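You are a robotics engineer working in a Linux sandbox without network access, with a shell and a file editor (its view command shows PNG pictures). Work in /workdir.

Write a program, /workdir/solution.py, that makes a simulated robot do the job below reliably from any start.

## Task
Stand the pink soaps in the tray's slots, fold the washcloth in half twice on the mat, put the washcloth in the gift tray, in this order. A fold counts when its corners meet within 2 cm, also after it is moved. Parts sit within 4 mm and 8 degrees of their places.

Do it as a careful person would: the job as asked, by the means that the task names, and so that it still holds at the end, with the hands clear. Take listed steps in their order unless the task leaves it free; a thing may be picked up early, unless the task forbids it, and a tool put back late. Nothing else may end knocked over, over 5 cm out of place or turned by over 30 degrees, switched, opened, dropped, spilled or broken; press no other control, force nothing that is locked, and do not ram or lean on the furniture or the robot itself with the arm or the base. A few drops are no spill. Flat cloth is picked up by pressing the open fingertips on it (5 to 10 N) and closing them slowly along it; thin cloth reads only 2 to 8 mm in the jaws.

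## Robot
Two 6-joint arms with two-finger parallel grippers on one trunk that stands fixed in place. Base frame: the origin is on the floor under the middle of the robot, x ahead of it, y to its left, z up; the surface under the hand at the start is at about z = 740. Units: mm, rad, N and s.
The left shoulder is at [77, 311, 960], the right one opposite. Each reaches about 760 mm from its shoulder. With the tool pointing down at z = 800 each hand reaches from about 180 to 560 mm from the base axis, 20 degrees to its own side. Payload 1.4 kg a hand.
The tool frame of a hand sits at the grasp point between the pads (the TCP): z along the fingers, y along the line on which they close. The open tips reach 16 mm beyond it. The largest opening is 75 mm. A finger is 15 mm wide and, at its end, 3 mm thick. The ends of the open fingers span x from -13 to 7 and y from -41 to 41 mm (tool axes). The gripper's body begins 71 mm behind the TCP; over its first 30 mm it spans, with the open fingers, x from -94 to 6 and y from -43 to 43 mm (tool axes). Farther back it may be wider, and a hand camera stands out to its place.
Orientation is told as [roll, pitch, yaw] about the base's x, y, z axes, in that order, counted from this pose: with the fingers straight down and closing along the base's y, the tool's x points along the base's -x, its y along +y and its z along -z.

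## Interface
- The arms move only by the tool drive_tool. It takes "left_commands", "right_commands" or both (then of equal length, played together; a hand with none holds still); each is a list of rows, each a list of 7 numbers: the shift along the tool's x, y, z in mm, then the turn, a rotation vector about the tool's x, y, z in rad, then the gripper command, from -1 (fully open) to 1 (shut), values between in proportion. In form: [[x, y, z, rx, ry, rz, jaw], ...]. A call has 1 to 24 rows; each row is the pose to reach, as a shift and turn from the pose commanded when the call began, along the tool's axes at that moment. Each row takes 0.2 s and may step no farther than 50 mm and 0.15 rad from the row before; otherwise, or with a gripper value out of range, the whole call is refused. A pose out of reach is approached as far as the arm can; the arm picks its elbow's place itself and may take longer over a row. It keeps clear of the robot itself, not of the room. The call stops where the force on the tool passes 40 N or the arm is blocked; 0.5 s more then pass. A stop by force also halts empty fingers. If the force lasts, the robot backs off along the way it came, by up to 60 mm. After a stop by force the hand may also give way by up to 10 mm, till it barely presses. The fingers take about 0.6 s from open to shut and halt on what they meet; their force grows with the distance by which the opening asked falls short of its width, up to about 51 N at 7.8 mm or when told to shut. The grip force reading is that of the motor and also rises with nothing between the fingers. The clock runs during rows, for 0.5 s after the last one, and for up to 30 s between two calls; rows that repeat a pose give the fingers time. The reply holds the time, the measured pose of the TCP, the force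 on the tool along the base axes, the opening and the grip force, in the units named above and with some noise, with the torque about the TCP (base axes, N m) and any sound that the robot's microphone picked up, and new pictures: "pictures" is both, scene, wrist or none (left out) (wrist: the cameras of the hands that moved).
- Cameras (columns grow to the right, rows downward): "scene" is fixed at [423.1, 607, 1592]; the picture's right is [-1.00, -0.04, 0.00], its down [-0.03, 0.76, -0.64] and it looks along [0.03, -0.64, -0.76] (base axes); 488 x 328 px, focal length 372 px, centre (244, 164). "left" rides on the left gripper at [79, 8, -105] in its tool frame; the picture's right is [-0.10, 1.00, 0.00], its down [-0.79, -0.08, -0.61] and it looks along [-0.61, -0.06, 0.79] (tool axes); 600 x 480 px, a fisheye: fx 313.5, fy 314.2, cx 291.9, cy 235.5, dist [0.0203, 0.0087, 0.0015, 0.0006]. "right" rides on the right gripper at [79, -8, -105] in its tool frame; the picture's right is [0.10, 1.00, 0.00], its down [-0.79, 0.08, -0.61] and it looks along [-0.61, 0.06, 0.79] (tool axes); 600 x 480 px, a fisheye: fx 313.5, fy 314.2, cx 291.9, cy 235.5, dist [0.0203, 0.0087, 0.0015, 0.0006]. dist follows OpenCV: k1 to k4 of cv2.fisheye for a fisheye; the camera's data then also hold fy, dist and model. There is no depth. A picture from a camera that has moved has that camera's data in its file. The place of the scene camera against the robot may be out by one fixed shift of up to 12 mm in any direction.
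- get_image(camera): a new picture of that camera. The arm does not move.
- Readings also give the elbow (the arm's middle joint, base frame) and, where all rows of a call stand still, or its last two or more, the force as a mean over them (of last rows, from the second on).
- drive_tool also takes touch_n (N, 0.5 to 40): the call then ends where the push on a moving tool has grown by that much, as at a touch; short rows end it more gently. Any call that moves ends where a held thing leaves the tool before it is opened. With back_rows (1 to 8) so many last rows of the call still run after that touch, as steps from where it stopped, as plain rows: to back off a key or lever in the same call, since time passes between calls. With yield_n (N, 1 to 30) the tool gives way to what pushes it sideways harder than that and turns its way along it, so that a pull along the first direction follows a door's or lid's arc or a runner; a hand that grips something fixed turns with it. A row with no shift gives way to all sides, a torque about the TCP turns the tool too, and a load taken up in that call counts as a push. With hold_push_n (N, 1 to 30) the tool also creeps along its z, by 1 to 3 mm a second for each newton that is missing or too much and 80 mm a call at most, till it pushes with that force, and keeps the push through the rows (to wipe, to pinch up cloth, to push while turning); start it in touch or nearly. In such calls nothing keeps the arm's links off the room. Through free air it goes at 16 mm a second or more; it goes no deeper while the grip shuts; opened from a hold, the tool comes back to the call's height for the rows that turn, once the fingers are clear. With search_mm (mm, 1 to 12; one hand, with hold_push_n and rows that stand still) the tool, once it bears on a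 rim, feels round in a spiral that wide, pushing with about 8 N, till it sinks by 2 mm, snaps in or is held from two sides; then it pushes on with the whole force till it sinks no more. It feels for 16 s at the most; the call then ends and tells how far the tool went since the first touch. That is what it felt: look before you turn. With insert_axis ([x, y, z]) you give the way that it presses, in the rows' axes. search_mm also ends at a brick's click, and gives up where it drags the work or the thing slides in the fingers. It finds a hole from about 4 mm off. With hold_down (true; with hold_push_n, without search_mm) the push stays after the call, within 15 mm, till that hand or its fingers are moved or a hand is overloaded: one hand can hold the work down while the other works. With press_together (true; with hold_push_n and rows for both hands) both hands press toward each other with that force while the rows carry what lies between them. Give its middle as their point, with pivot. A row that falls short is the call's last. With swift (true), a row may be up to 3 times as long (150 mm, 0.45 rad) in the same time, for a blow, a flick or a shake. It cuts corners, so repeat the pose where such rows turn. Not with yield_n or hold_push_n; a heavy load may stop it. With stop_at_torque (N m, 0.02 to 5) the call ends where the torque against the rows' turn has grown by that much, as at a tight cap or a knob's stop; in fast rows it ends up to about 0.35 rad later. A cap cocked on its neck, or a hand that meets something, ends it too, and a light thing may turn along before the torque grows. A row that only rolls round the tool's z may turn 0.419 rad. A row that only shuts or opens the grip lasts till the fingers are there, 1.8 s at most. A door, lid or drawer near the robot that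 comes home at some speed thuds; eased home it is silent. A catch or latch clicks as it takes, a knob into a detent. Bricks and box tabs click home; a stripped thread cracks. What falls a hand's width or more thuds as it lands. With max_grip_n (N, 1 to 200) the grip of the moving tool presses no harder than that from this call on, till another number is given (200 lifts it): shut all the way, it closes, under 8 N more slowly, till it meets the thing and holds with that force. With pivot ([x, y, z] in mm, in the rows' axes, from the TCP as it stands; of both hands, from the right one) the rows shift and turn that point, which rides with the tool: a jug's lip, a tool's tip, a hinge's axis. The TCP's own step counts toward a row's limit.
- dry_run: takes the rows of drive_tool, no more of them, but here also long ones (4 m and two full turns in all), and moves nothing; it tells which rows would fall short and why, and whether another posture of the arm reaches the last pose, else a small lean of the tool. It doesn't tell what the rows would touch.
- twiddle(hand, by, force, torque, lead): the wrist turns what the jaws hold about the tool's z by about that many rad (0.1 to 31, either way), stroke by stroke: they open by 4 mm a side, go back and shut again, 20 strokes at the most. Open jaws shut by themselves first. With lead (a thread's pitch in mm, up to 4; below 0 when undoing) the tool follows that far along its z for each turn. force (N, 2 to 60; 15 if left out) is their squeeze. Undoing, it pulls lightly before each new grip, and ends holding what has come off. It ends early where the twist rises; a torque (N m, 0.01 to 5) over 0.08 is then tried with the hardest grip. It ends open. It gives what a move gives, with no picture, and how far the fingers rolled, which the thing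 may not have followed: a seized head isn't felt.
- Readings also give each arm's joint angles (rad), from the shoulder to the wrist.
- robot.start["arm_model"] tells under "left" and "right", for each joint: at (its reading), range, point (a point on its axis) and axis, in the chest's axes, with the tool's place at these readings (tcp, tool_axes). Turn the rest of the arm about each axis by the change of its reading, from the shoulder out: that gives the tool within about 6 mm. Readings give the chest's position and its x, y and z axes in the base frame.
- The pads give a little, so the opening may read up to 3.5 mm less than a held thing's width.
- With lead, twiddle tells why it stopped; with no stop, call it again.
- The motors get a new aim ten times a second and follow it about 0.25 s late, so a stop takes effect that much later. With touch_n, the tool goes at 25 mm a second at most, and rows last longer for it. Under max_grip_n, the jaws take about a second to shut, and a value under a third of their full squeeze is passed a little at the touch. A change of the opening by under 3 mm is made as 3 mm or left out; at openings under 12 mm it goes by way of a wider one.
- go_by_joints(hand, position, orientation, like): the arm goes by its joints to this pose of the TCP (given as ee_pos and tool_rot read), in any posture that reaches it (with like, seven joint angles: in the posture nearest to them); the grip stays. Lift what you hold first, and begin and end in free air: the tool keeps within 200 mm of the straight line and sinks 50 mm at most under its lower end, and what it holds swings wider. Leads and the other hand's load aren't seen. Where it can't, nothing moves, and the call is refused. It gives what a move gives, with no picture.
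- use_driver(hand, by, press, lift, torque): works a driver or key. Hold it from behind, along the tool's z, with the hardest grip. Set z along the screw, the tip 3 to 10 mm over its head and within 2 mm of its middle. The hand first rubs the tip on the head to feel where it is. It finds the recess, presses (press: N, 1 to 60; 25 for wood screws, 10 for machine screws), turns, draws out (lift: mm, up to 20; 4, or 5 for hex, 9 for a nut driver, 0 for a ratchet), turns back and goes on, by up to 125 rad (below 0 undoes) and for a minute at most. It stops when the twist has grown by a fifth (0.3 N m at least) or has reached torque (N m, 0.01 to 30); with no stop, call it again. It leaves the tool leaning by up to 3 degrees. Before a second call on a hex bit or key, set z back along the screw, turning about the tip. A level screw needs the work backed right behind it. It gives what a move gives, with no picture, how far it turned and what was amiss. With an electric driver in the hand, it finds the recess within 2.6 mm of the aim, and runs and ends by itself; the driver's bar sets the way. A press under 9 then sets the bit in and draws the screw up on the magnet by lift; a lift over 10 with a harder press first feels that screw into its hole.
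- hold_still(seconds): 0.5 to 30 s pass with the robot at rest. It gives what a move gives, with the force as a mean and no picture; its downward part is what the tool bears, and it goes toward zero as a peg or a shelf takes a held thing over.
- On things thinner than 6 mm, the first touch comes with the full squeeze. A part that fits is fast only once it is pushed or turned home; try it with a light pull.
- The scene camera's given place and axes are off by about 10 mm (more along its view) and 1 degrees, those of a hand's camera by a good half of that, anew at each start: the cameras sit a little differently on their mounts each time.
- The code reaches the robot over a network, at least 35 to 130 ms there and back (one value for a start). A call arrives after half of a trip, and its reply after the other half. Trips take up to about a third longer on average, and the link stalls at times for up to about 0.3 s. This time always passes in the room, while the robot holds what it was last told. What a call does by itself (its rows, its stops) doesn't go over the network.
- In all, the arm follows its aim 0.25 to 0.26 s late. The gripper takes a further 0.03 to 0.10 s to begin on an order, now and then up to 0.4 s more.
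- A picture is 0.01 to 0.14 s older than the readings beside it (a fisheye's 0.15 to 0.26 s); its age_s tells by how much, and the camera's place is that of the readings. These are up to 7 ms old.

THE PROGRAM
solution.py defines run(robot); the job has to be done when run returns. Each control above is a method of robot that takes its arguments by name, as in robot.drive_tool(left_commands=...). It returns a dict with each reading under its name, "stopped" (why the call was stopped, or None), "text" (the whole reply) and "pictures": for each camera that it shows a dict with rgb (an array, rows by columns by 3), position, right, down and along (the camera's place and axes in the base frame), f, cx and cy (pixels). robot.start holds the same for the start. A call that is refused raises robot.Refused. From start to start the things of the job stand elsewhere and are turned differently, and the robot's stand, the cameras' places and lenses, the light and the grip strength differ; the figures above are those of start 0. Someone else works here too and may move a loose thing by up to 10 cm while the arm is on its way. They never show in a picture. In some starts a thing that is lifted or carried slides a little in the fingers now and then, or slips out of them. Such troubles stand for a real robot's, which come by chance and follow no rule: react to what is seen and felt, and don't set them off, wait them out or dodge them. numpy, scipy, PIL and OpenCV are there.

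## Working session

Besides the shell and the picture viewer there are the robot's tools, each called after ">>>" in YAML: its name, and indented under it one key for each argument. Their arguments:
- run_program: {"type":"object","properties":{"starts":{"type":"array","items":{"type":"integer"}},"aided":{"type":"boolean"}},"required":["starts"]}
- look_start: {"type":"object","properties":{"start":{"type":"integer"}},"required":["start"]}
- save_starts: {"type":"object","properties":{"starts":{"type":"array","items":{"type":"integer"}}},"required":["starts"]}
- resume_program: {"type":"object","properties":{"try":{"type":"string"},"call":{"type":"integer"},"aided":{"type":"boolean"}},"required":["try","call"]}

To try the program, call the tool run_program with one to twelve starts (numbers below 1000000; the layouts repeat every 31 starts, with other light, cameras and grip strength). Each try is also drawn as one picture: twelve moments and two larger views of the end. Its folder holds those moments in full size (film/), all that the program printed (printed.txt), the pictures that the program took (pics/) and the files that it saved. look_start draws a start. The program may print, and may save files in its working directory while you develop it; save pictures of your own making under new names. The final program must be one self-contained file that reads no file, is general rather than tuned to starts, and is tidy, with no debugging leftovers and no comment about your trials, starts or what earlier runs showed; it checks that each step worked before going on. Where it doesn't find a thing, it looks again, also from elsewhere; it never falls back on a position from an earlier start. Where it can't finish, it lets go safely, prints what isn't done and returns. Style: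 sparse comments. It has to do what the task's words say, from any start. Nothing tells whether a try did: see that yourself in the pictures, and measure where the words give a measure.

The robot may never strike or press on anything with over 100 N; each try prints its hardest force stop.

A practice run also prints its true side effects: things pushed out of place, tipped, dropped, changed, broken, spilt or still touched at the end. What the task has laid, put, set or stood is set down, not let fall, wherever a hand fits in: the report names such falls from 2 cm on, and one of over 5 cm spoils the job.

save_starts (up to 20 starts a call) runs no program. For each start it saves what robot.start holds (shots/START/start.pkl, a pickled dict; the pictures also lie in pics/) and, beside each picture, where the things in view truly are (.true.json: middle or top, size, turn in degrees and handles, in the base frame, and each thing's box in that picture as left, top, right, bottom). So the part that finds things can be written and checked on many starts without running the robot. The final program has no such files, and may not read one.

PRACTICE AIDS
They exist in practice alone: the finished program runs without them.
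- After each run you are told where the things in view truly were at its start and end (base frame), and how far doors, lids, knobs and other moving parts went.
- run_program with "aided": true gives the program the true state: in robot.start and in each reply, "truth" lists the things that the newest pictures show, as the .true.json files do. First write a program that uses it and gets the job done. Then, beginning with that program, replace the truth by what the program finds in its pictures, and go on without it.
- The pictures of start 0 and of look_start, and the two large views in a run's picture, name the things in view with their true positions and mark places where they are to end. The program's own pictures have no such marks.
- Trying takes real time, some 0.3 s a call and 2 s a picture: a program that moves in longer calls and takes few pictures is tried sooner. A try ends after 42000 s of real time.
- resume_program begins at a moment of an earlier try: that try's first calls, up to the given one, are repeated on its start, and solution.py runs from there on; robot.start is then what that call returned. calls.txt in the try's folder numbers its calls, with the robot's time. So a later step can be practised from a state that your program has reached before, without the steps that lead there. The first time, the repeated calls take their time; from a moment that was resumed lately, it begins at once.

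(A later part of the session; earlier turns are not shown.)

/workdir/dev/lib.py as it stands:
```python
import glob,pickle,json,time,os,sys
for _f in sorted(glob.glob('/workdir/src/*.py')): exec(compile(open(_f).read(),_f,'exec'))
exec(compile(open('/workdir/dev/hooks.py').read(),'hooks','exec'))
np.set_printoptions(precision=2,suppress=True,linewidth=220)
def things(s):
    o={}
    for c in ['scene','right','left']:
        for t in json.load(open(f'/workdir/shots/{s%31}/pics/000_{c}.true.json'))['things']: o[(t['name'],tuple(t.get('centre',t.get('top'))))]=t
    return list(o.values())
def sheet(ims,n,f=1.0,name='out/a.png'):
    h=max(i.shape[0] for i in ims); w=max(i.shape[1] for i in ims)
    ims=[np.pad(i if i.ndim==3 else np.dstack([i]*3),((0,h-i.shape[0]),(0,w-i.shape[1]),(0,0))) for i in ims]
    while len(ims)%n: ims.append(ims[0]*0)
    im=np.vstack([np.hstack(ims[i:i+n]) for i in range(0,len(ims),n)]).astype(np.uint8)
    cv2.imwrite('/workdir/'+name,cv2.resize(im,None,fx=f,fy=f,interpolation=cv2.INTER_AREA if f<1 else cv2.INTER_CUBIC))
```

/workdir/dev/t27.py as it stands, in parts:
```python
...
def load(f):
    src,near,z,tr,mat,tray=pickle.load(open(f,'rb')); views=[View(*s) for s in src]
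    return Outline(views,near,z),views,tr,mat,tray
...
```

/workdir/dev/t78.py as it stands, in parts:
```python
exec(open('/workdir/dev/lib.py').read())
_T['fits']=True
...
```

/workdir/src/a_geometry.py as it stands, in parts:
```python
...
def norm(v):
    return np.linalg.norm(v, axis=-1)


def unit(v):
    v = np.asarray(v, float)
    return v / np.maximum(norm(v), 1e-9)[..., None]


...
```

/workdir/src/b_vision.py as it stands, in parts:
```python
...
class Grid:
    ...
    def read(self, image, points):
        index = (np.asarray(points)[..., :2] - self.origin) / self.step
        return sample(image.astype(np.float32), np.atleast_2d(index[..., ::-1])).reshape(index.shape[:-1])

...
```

```bash
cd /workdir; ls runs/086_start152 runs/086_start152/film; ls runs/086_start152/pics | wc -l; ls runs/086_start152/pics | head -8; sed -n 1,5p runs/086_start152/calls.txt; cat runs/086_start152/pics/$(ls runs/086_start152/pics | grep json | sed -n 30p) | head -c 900
```

```text
runs/086_start152:
calls.txt
film
film.png
pics
printed.txt
solution.py

runs/086_start152/film:
00_0s.png
01_83s.png
02_182s.png
03_439s.png
04_665s.png
05_890s.png
06_1064s.png
07_1331s.png
08_1485s.png
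09_1730s.png
10_1881s.png
11_2020s.png
520
000_left.json
000_left.png
000_right.json
000_right.png
000_scene.json
000_scene.png
001_scene.json
001_scene.png
1 0.1 s get_image
2 0.2 s get_image
3 0.3 s get_image
4 1.3 s drive_tool
5 3.5 s drive_tool
{"position": [270.3, -234.3, 1105.7], "right": [-0.501, 0.8382, -0.2155], "down": [0.5238, 0.4918, 0.6954], "along": [0.6889, 0.2355, -0.6856], "f": 313.5, "cx": 291.9, "cy": 235.5, "fy": 314.2, "dist": [0.0203, 0.0087, 0.0015, 0.0006], "model": "fisheye", "age_s": 0.244}
```

View /workdir/runs/086_start152/film.png

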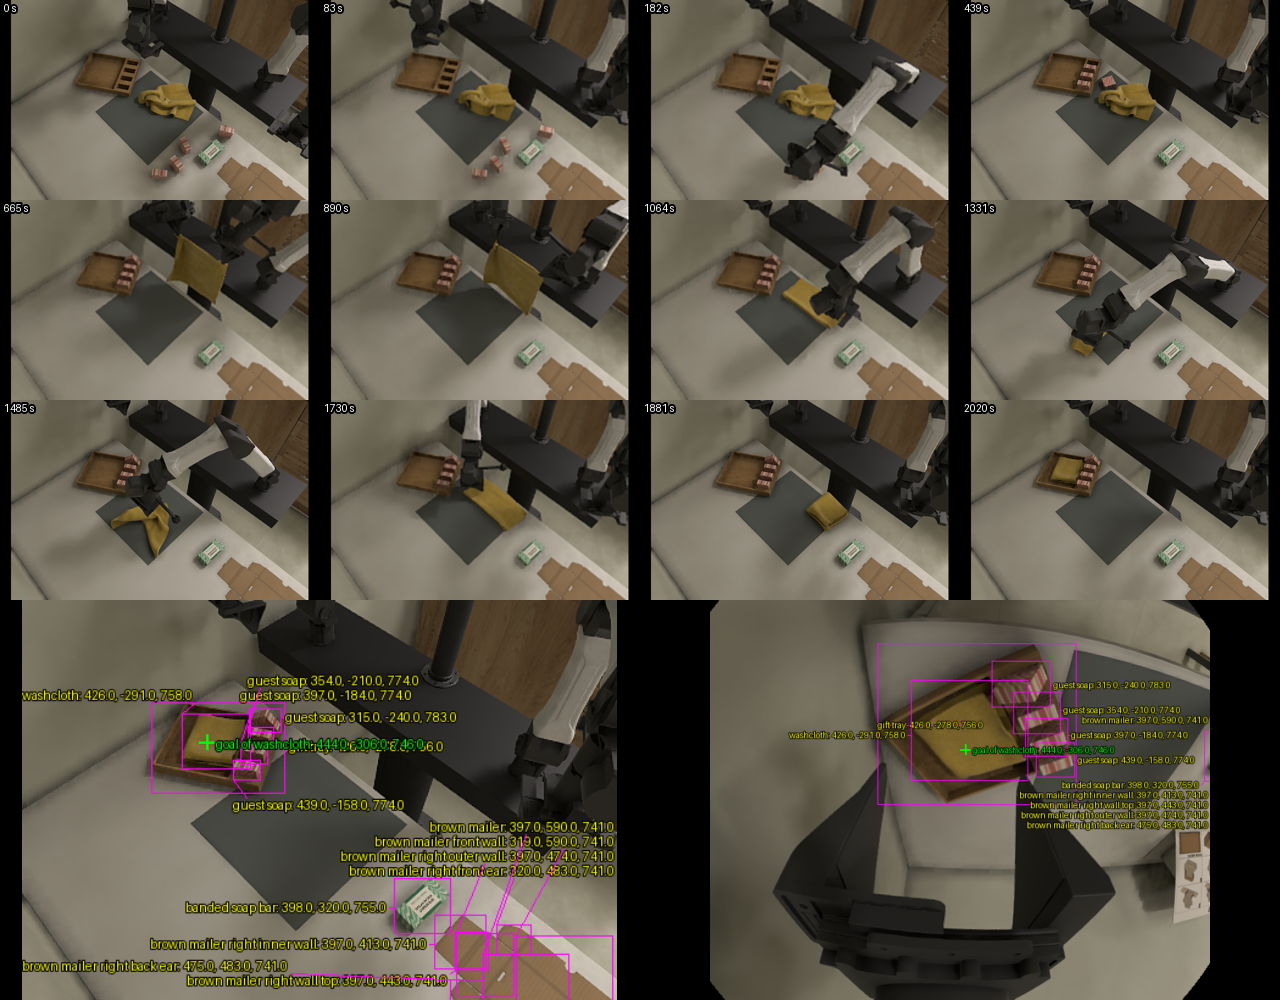

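```bash
cd /workdir && cat > dev/t92.py <<'EOF'
# crops round a world point from all wrist pictures of a try that see it from near; args: RUN x y z [first last]
exec(open('/workdir/dev/lib.py').read())
from PIL import Image
d='/workdir/runs/'+sys.argv[1]; P=np.array(sys.argv[2:5],float); a,b=map(int,sys.argv[5:7]); ims=[]
T={int(l.split()[0]):l.split()[1] for l in open(d+'/calls.txt')}
for f in sorted(glob.glob(d+'/pics/*.json'),key=lambda f:int(os.path.basename(f).split('_')[0])):
    n=int(os.path.basename(f).split('_')[0])
    if 'scene' in f or not a<=n<=b: continue
    j=json.load(open(f)); R=np.array([j['right'],j['down'],j['along']]); c=R@(P-j['position'])
    th=np.arctan2(np.hypot(*c[:2]),c[2]); r=norm(c)
    if th>0.75 or r>420: continue
    u=np.array([j['cx'],j['cy']])+j['f']*th*unit(c[:2]); h=int(j['f']*75/r)
    im=np.pad(cv2.imread(f[:-4]+'png'),((300,300),(300,300),(0,0)))[int(u[1])+300-h:int(u[1])+300+h,int(u[0])+300-h:int(u[0])+300+h]
    im=cv2.resize(im,(220,220),interpolation=cv2.INTER_CUBIC); im=np.clip(im*(190/np.percentile(im,92)),0,255).astype(np.uint8)
    cv2.putText(im,'%d %ss'%(n,T.get(n,'')),(2,14),0,0.5,(255,255,0),1); ims.append(im)
print(len(ims)); sheet(ims[-35:],7)
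EOF
python3 dev/t92.py 086_start152 315 -240 785 60 2000
```

```text
42
```

View /workdir/out/a.png

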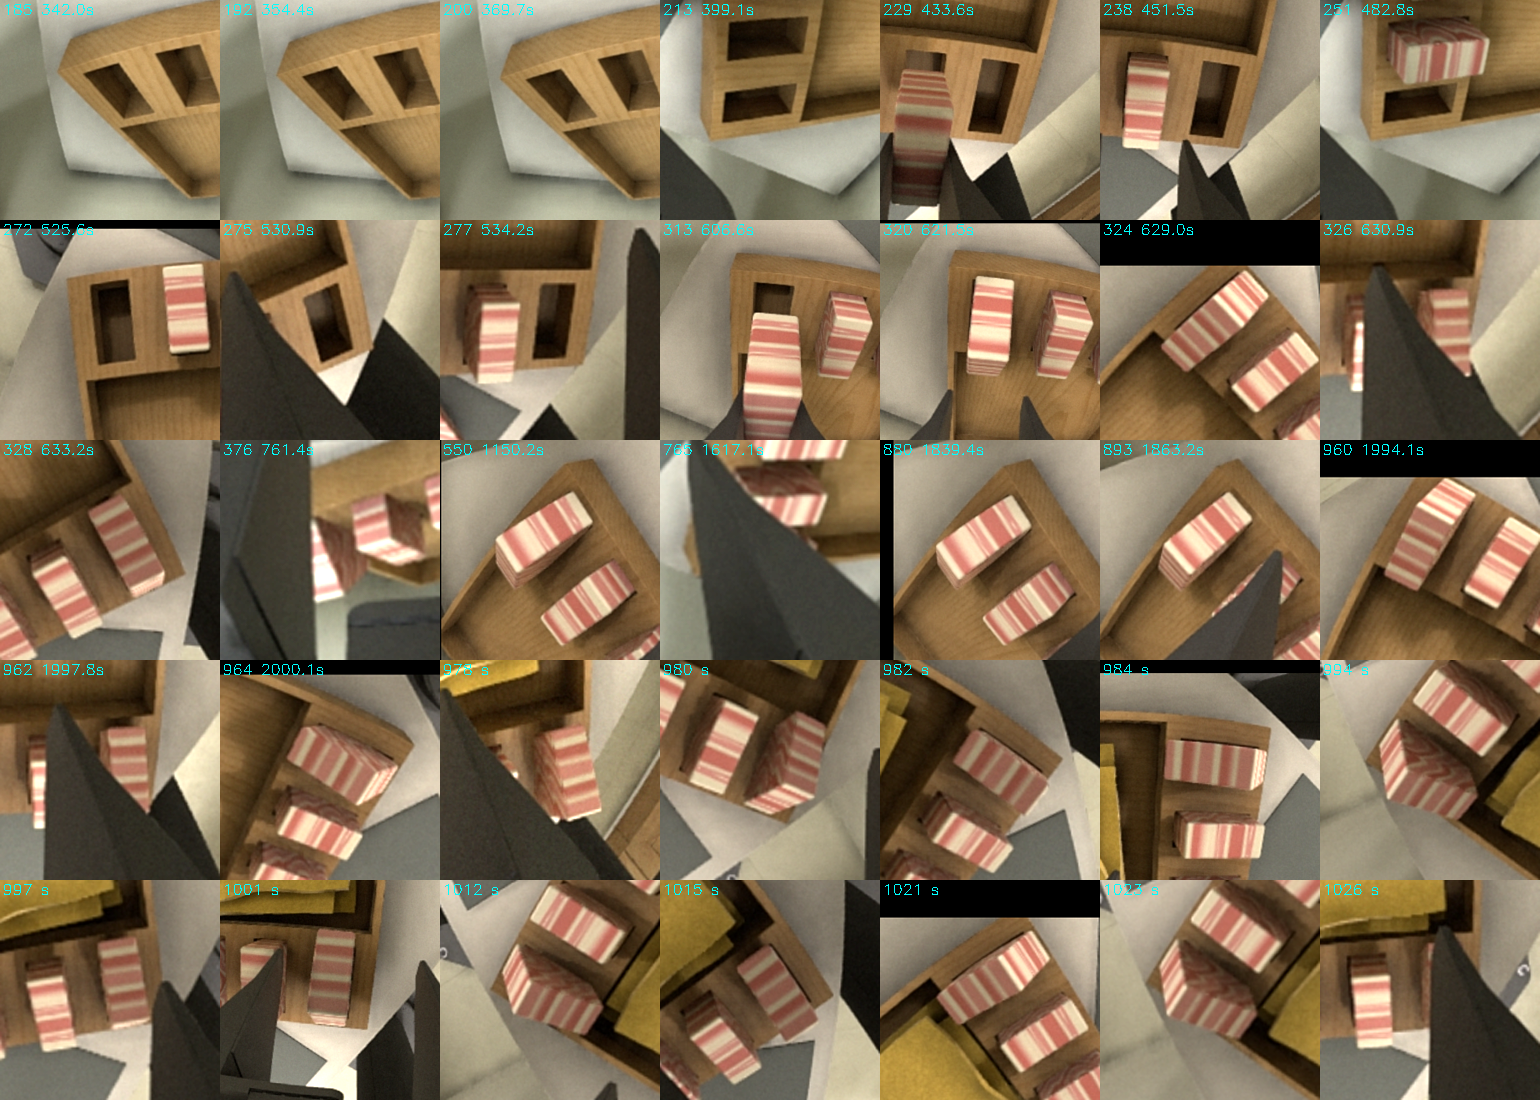

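```bash
cd /workdir && ls runs/086_start152/pics | grep png | awk -F_ '$1>=290 && $1<=324' | tr '\n' ' '; python3 - <<'EOF'
import cv2,glob,numpy as np,os
ims=[]
for f in sorted(glob.glob('/workdir/runs/086_start152/pics/*.png')):
    n=int(os.path.basename(f).split('_')[0])
    if 298<=n<=320 and 'scene' not in f:
        im=cv2.imread(f)[60:400,130:470]; im=np.clip(im*(190/np.percentile(im,92)),0,255).astype(np.uint8); cv2.putText(im,str(n),(2,16),0,0.6,(255,255,0),1); ims.append(im)
cv2.imwrite('/workdir/out/a.png',np.hstack(ims[-5:]))
EOF
grep -n "def soap_mask" -A12 src/b_vision.py; grep -n "def soap_top_model" -A12 src/b_vision.py;  grep -n "def hull" -A10 src/b_vision.py; grep -n "def look_from" -A24 src/c_robot.py; grep -n "^class Pattern" -A34 src/b_vision.py
```

```text
290_right.png 296_right.png 299_right.png 305_right.png 310_right.png 313_right.png 320_right.png 322_scene.png 324_right.png 239:def soap_mask(view, distance):
240-    """The soaps with their pale stripes filled in, as seen from that far."""
241-    radius = np.clip(5.5 * view.focal[0] / distance, 2, 16)
242-    return cv2.morphologyEx(view.pink(), cv2.MORPH_CLOSE, disc(radius))
243-
244-
245-def trace_edges(view, layers, points, along, out, test, reach):
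246-    """For each model point: the outward normal in the picture, the edge's offset along it, whether one was found."""
247-    pixels = view.project(points)
248-    tangent = unit(view.project(points + 0.5 * along) - pixels)
249-    normal = tangent[:, ::-1] * [1, -1]
250-    normal *= np.sign(((view.project(points + 0.5 * out) - pixels) * normal).sum(1))[:, None]
251-    line = pixels[:, None] + np.arange(-reach - 4, reach + 5)[None, :, None] * normal[:, None]
198:def soap_top_model(eye):
199-    """The edges of a soap that show when it stands in a slot."""
200-    return [(points[high], along[high], out[high], test) for points, along, out, test in soap_model(eye) if (high := points[:, 2] > 3).any()]
201-
202-
203-def is_mat_edge(inside, outside):
204-    ratio = np.log((outside.grey + 1e-3) / (inside.grey + 1e-3))
205-    return ((ratio > 0.2) & (ratio < 1.2) & (inside.grey > 0.12) & (np.abs(inside.red + 0.06) < 0.07) & (inside.red < outside.red - 0.015)
206-            & (np.abs(inside.blue - 0.02) < 0.11) & (np.abs(outside.red) < 0.07) & (np.abs(outside.blue) < 0.12))
207-
208-
209-def is_wood(side):
210-    return (side.red > 0.12) & (side.blue < -0.9 * side.red) & (side.blue > -2.6 * side.red)
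394:def hull(views, masks, points, least=1.5):
395-    """For each point, the share of the views that see it in which it lies on the mask."""
396-    seen = sum(view.look_up(view.open, points) for view in views)
397-    return sum(view.look_up(mask * view.open, points) for view, mask in zip(views, masks)) / np.maximum(seen, least)
398-
399-
400-def without_holes(mask):
401-    filled = np.zeros(mask.shape, np.float32)
402-    for contour in cv2.findContours(cv2.morphologyEx(np.uint8(mask > 0.5), cv2.MORPH_CLOSE, disc(12)), cv2.RETR_EXTERNAL, cv2.CHAIN_APPROX_SIMPLE)[0]:
403-        cv2.fillConvexPoly(filled, cv2.convexHull(contour), 1)
404-    return filled
367:    def look_from(self, arm, target, side, points, floor=785.0):
368-        """A close view of a target and some points about it, as nearly from a given side as the arm allows."""
369-        random = np.random.default_rng(self.looks)
370-        self.looks += 1
371-        yaw, lean, roll, distance, x, y = random.uniform([-np.pi, -0.9, -0.7, 150, -0.16, -0.35], [np.pi, 1.2, 0.7, 280, 0.25, 0.35], (80000, 6)).T
372-        R = hand_turn(yaw, lean) @ rot_x(roll)
373-        back = -turned(R, unit(LINE_OF_SIGHT + np.c_[x, y, 0 * x]))
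374-        eye = target + back * distance[:, None]
375-        costs = np.where(in_sight(points - eye[:, None], R).all(-1), norm(back - side) + distance / 700, np.inf)
376-        some = np.argsort(costs)[:4000]
377-        poses = eye[some] - R[some] @ arm.eye()[0], R[some]
378-        q, fine = arm.joints(poses), (arm.margin(poses) > 0.08) & np.isfinite(costs[some])
379-        fine[fine] = (self.room(arm.body(q[fine], FULL_OPENING), floor=floor) > 25) & (self.gap({arm: q[fine]}) > 40)
380-        if not fine.any():
381-            raise Surprise("the %s hand can't get a close view" % arm.name)
382-        self.swing({arm: q[fine][np.argmin(costs[some][fine] + 0.04 * norm(q[fine] - arm.q))]}, arm.empty_opening(), floor)
383-        return self.view(arm)
384-
385-    def hidden_by_fingers(self, arm, picture):
386-        if arm.hidden is None:
387-            return None
388-        hidden = arm.hidden.astype(np.uint8)
389-        lens = View(picture, arm.eye(), arm.white)
390-        if arm.width < FULL_OPENING - 3:
391-            hidden[:int(lens.project([0, 0, -68])[1]) - 25] = 0
427:class Pattern:
428-    """The stripes on a soap as one view shows them, by which it is followed in later ones."""
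429-
430-    def __init__(self, view, soap):
431-        faces = []
432-        for axis, sign in itertools.product(range(3), (-1, 1)):
433-            spans = [[sign * half] if i == axis else np.arange(-2 - half, half + 2.1) for i, half in enumerate(SOAP_HALF)]
434-            faces += [[*point, *sign * np.eye(3)[axis]] for point in itertools.product(*spans)]
435-        self.points, self.normals = np.hsplit(np.array(faces), 2)
436-        self.shades = view.look_up(view.pinkness(), to_world(soap, self.points))
437-        self.known = self.facing(view, soap) & view.sees(to_world(soap, self.points))
438-
439-    def facing(self, view, soap):
440-        return (unit(to_local(soap, view.pose[0]) - self.points) * self.normals).sum(1) > 0.3
441-
442-    def follow(self, view, guess, axes, turns=True):
443-        """The soap's pose, sought by shifts along some axes and turns about the second of them."""
444-        use = self.known & self.facing(view, guess)
445-        image, shades = view.pinkness(), unit(self.shades[use] - self.shades[use].mean())
446-
447-        def poses(moves):
448-            return guess[0] + moves[..., :3] @ axes.T, axes @ rot_y(moves[..., 3] * turns / 50) @ axes.T @ guess[1]
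449-
450-        def misses(moves):
451-            seen = view.look_up(image, carried(poses(moves), self.points[use]))
452-            return np.c_[unit(seen - seen.mean(1, keepdims=True)) - shades, 0.01 * moves]
453-
454-        moves = np.array(list(itertools.product(np.arange(-15, 16, 1.5), [0], np.arange(-15, 19, 1.5), [0])))
455-        move = moves[norm(misses(moves)).argmin()]
456-        for _ in range(20):
457-            miss = misses(move + 0.25 * np.vstack([np.zeros(4), np.eye(4), -np.eye(4)]))
458-            move = move - np.clip(np.linalg.lstsq(2 * (miss[1:5] - miss[5:]).T, miss[0], rcond=None)[0], -1, 1)
459-        note('  pattern', diff(poses(move), guess), 1 - miss[0] @ miss[0] / 2, use.sum())  #dev
460-        return poses(move)
461-
```

View /workdir/out/a.png

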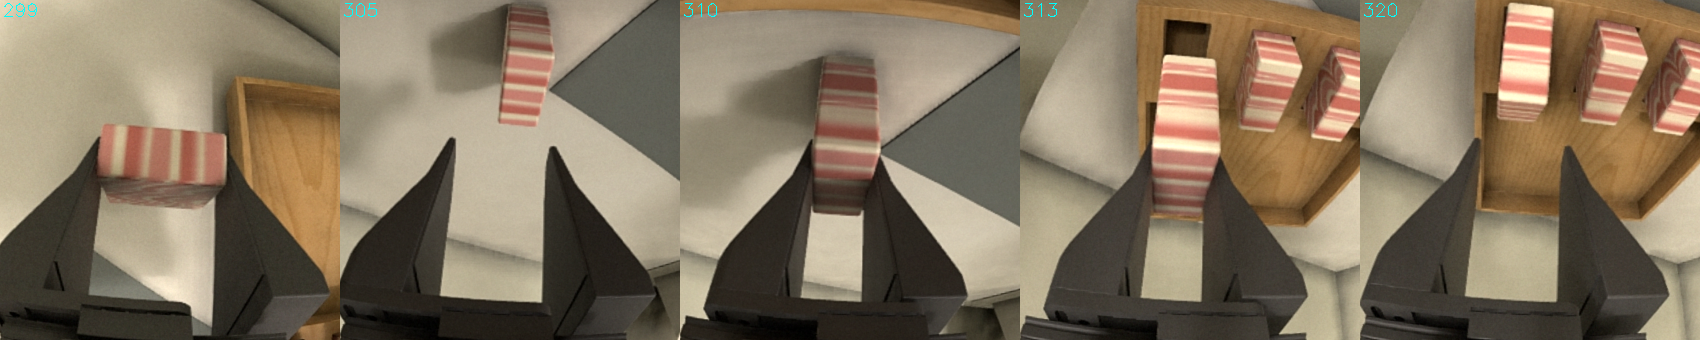

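```bash
cd /workdir; ls; wc -l src/*.py; ls runs | tail -8
```

```text
ck
dev
exp
old
out
pics
runs
shots
solution.py
src
start0
   210 src/a_geometry.py
   549 src/b_vision.py
   544 src/c_robot.py
   482 src/d_soaps.py
   190 src/e_cloth_sight.py
   242 src/f_cloth_plan.py
   428 src/g_cloth.py
    21 src/h_main.py
  2666 total
085_start140
085_start141
085_start142
086_start144
086_start145
086_start150
086_start151
086_start152
```

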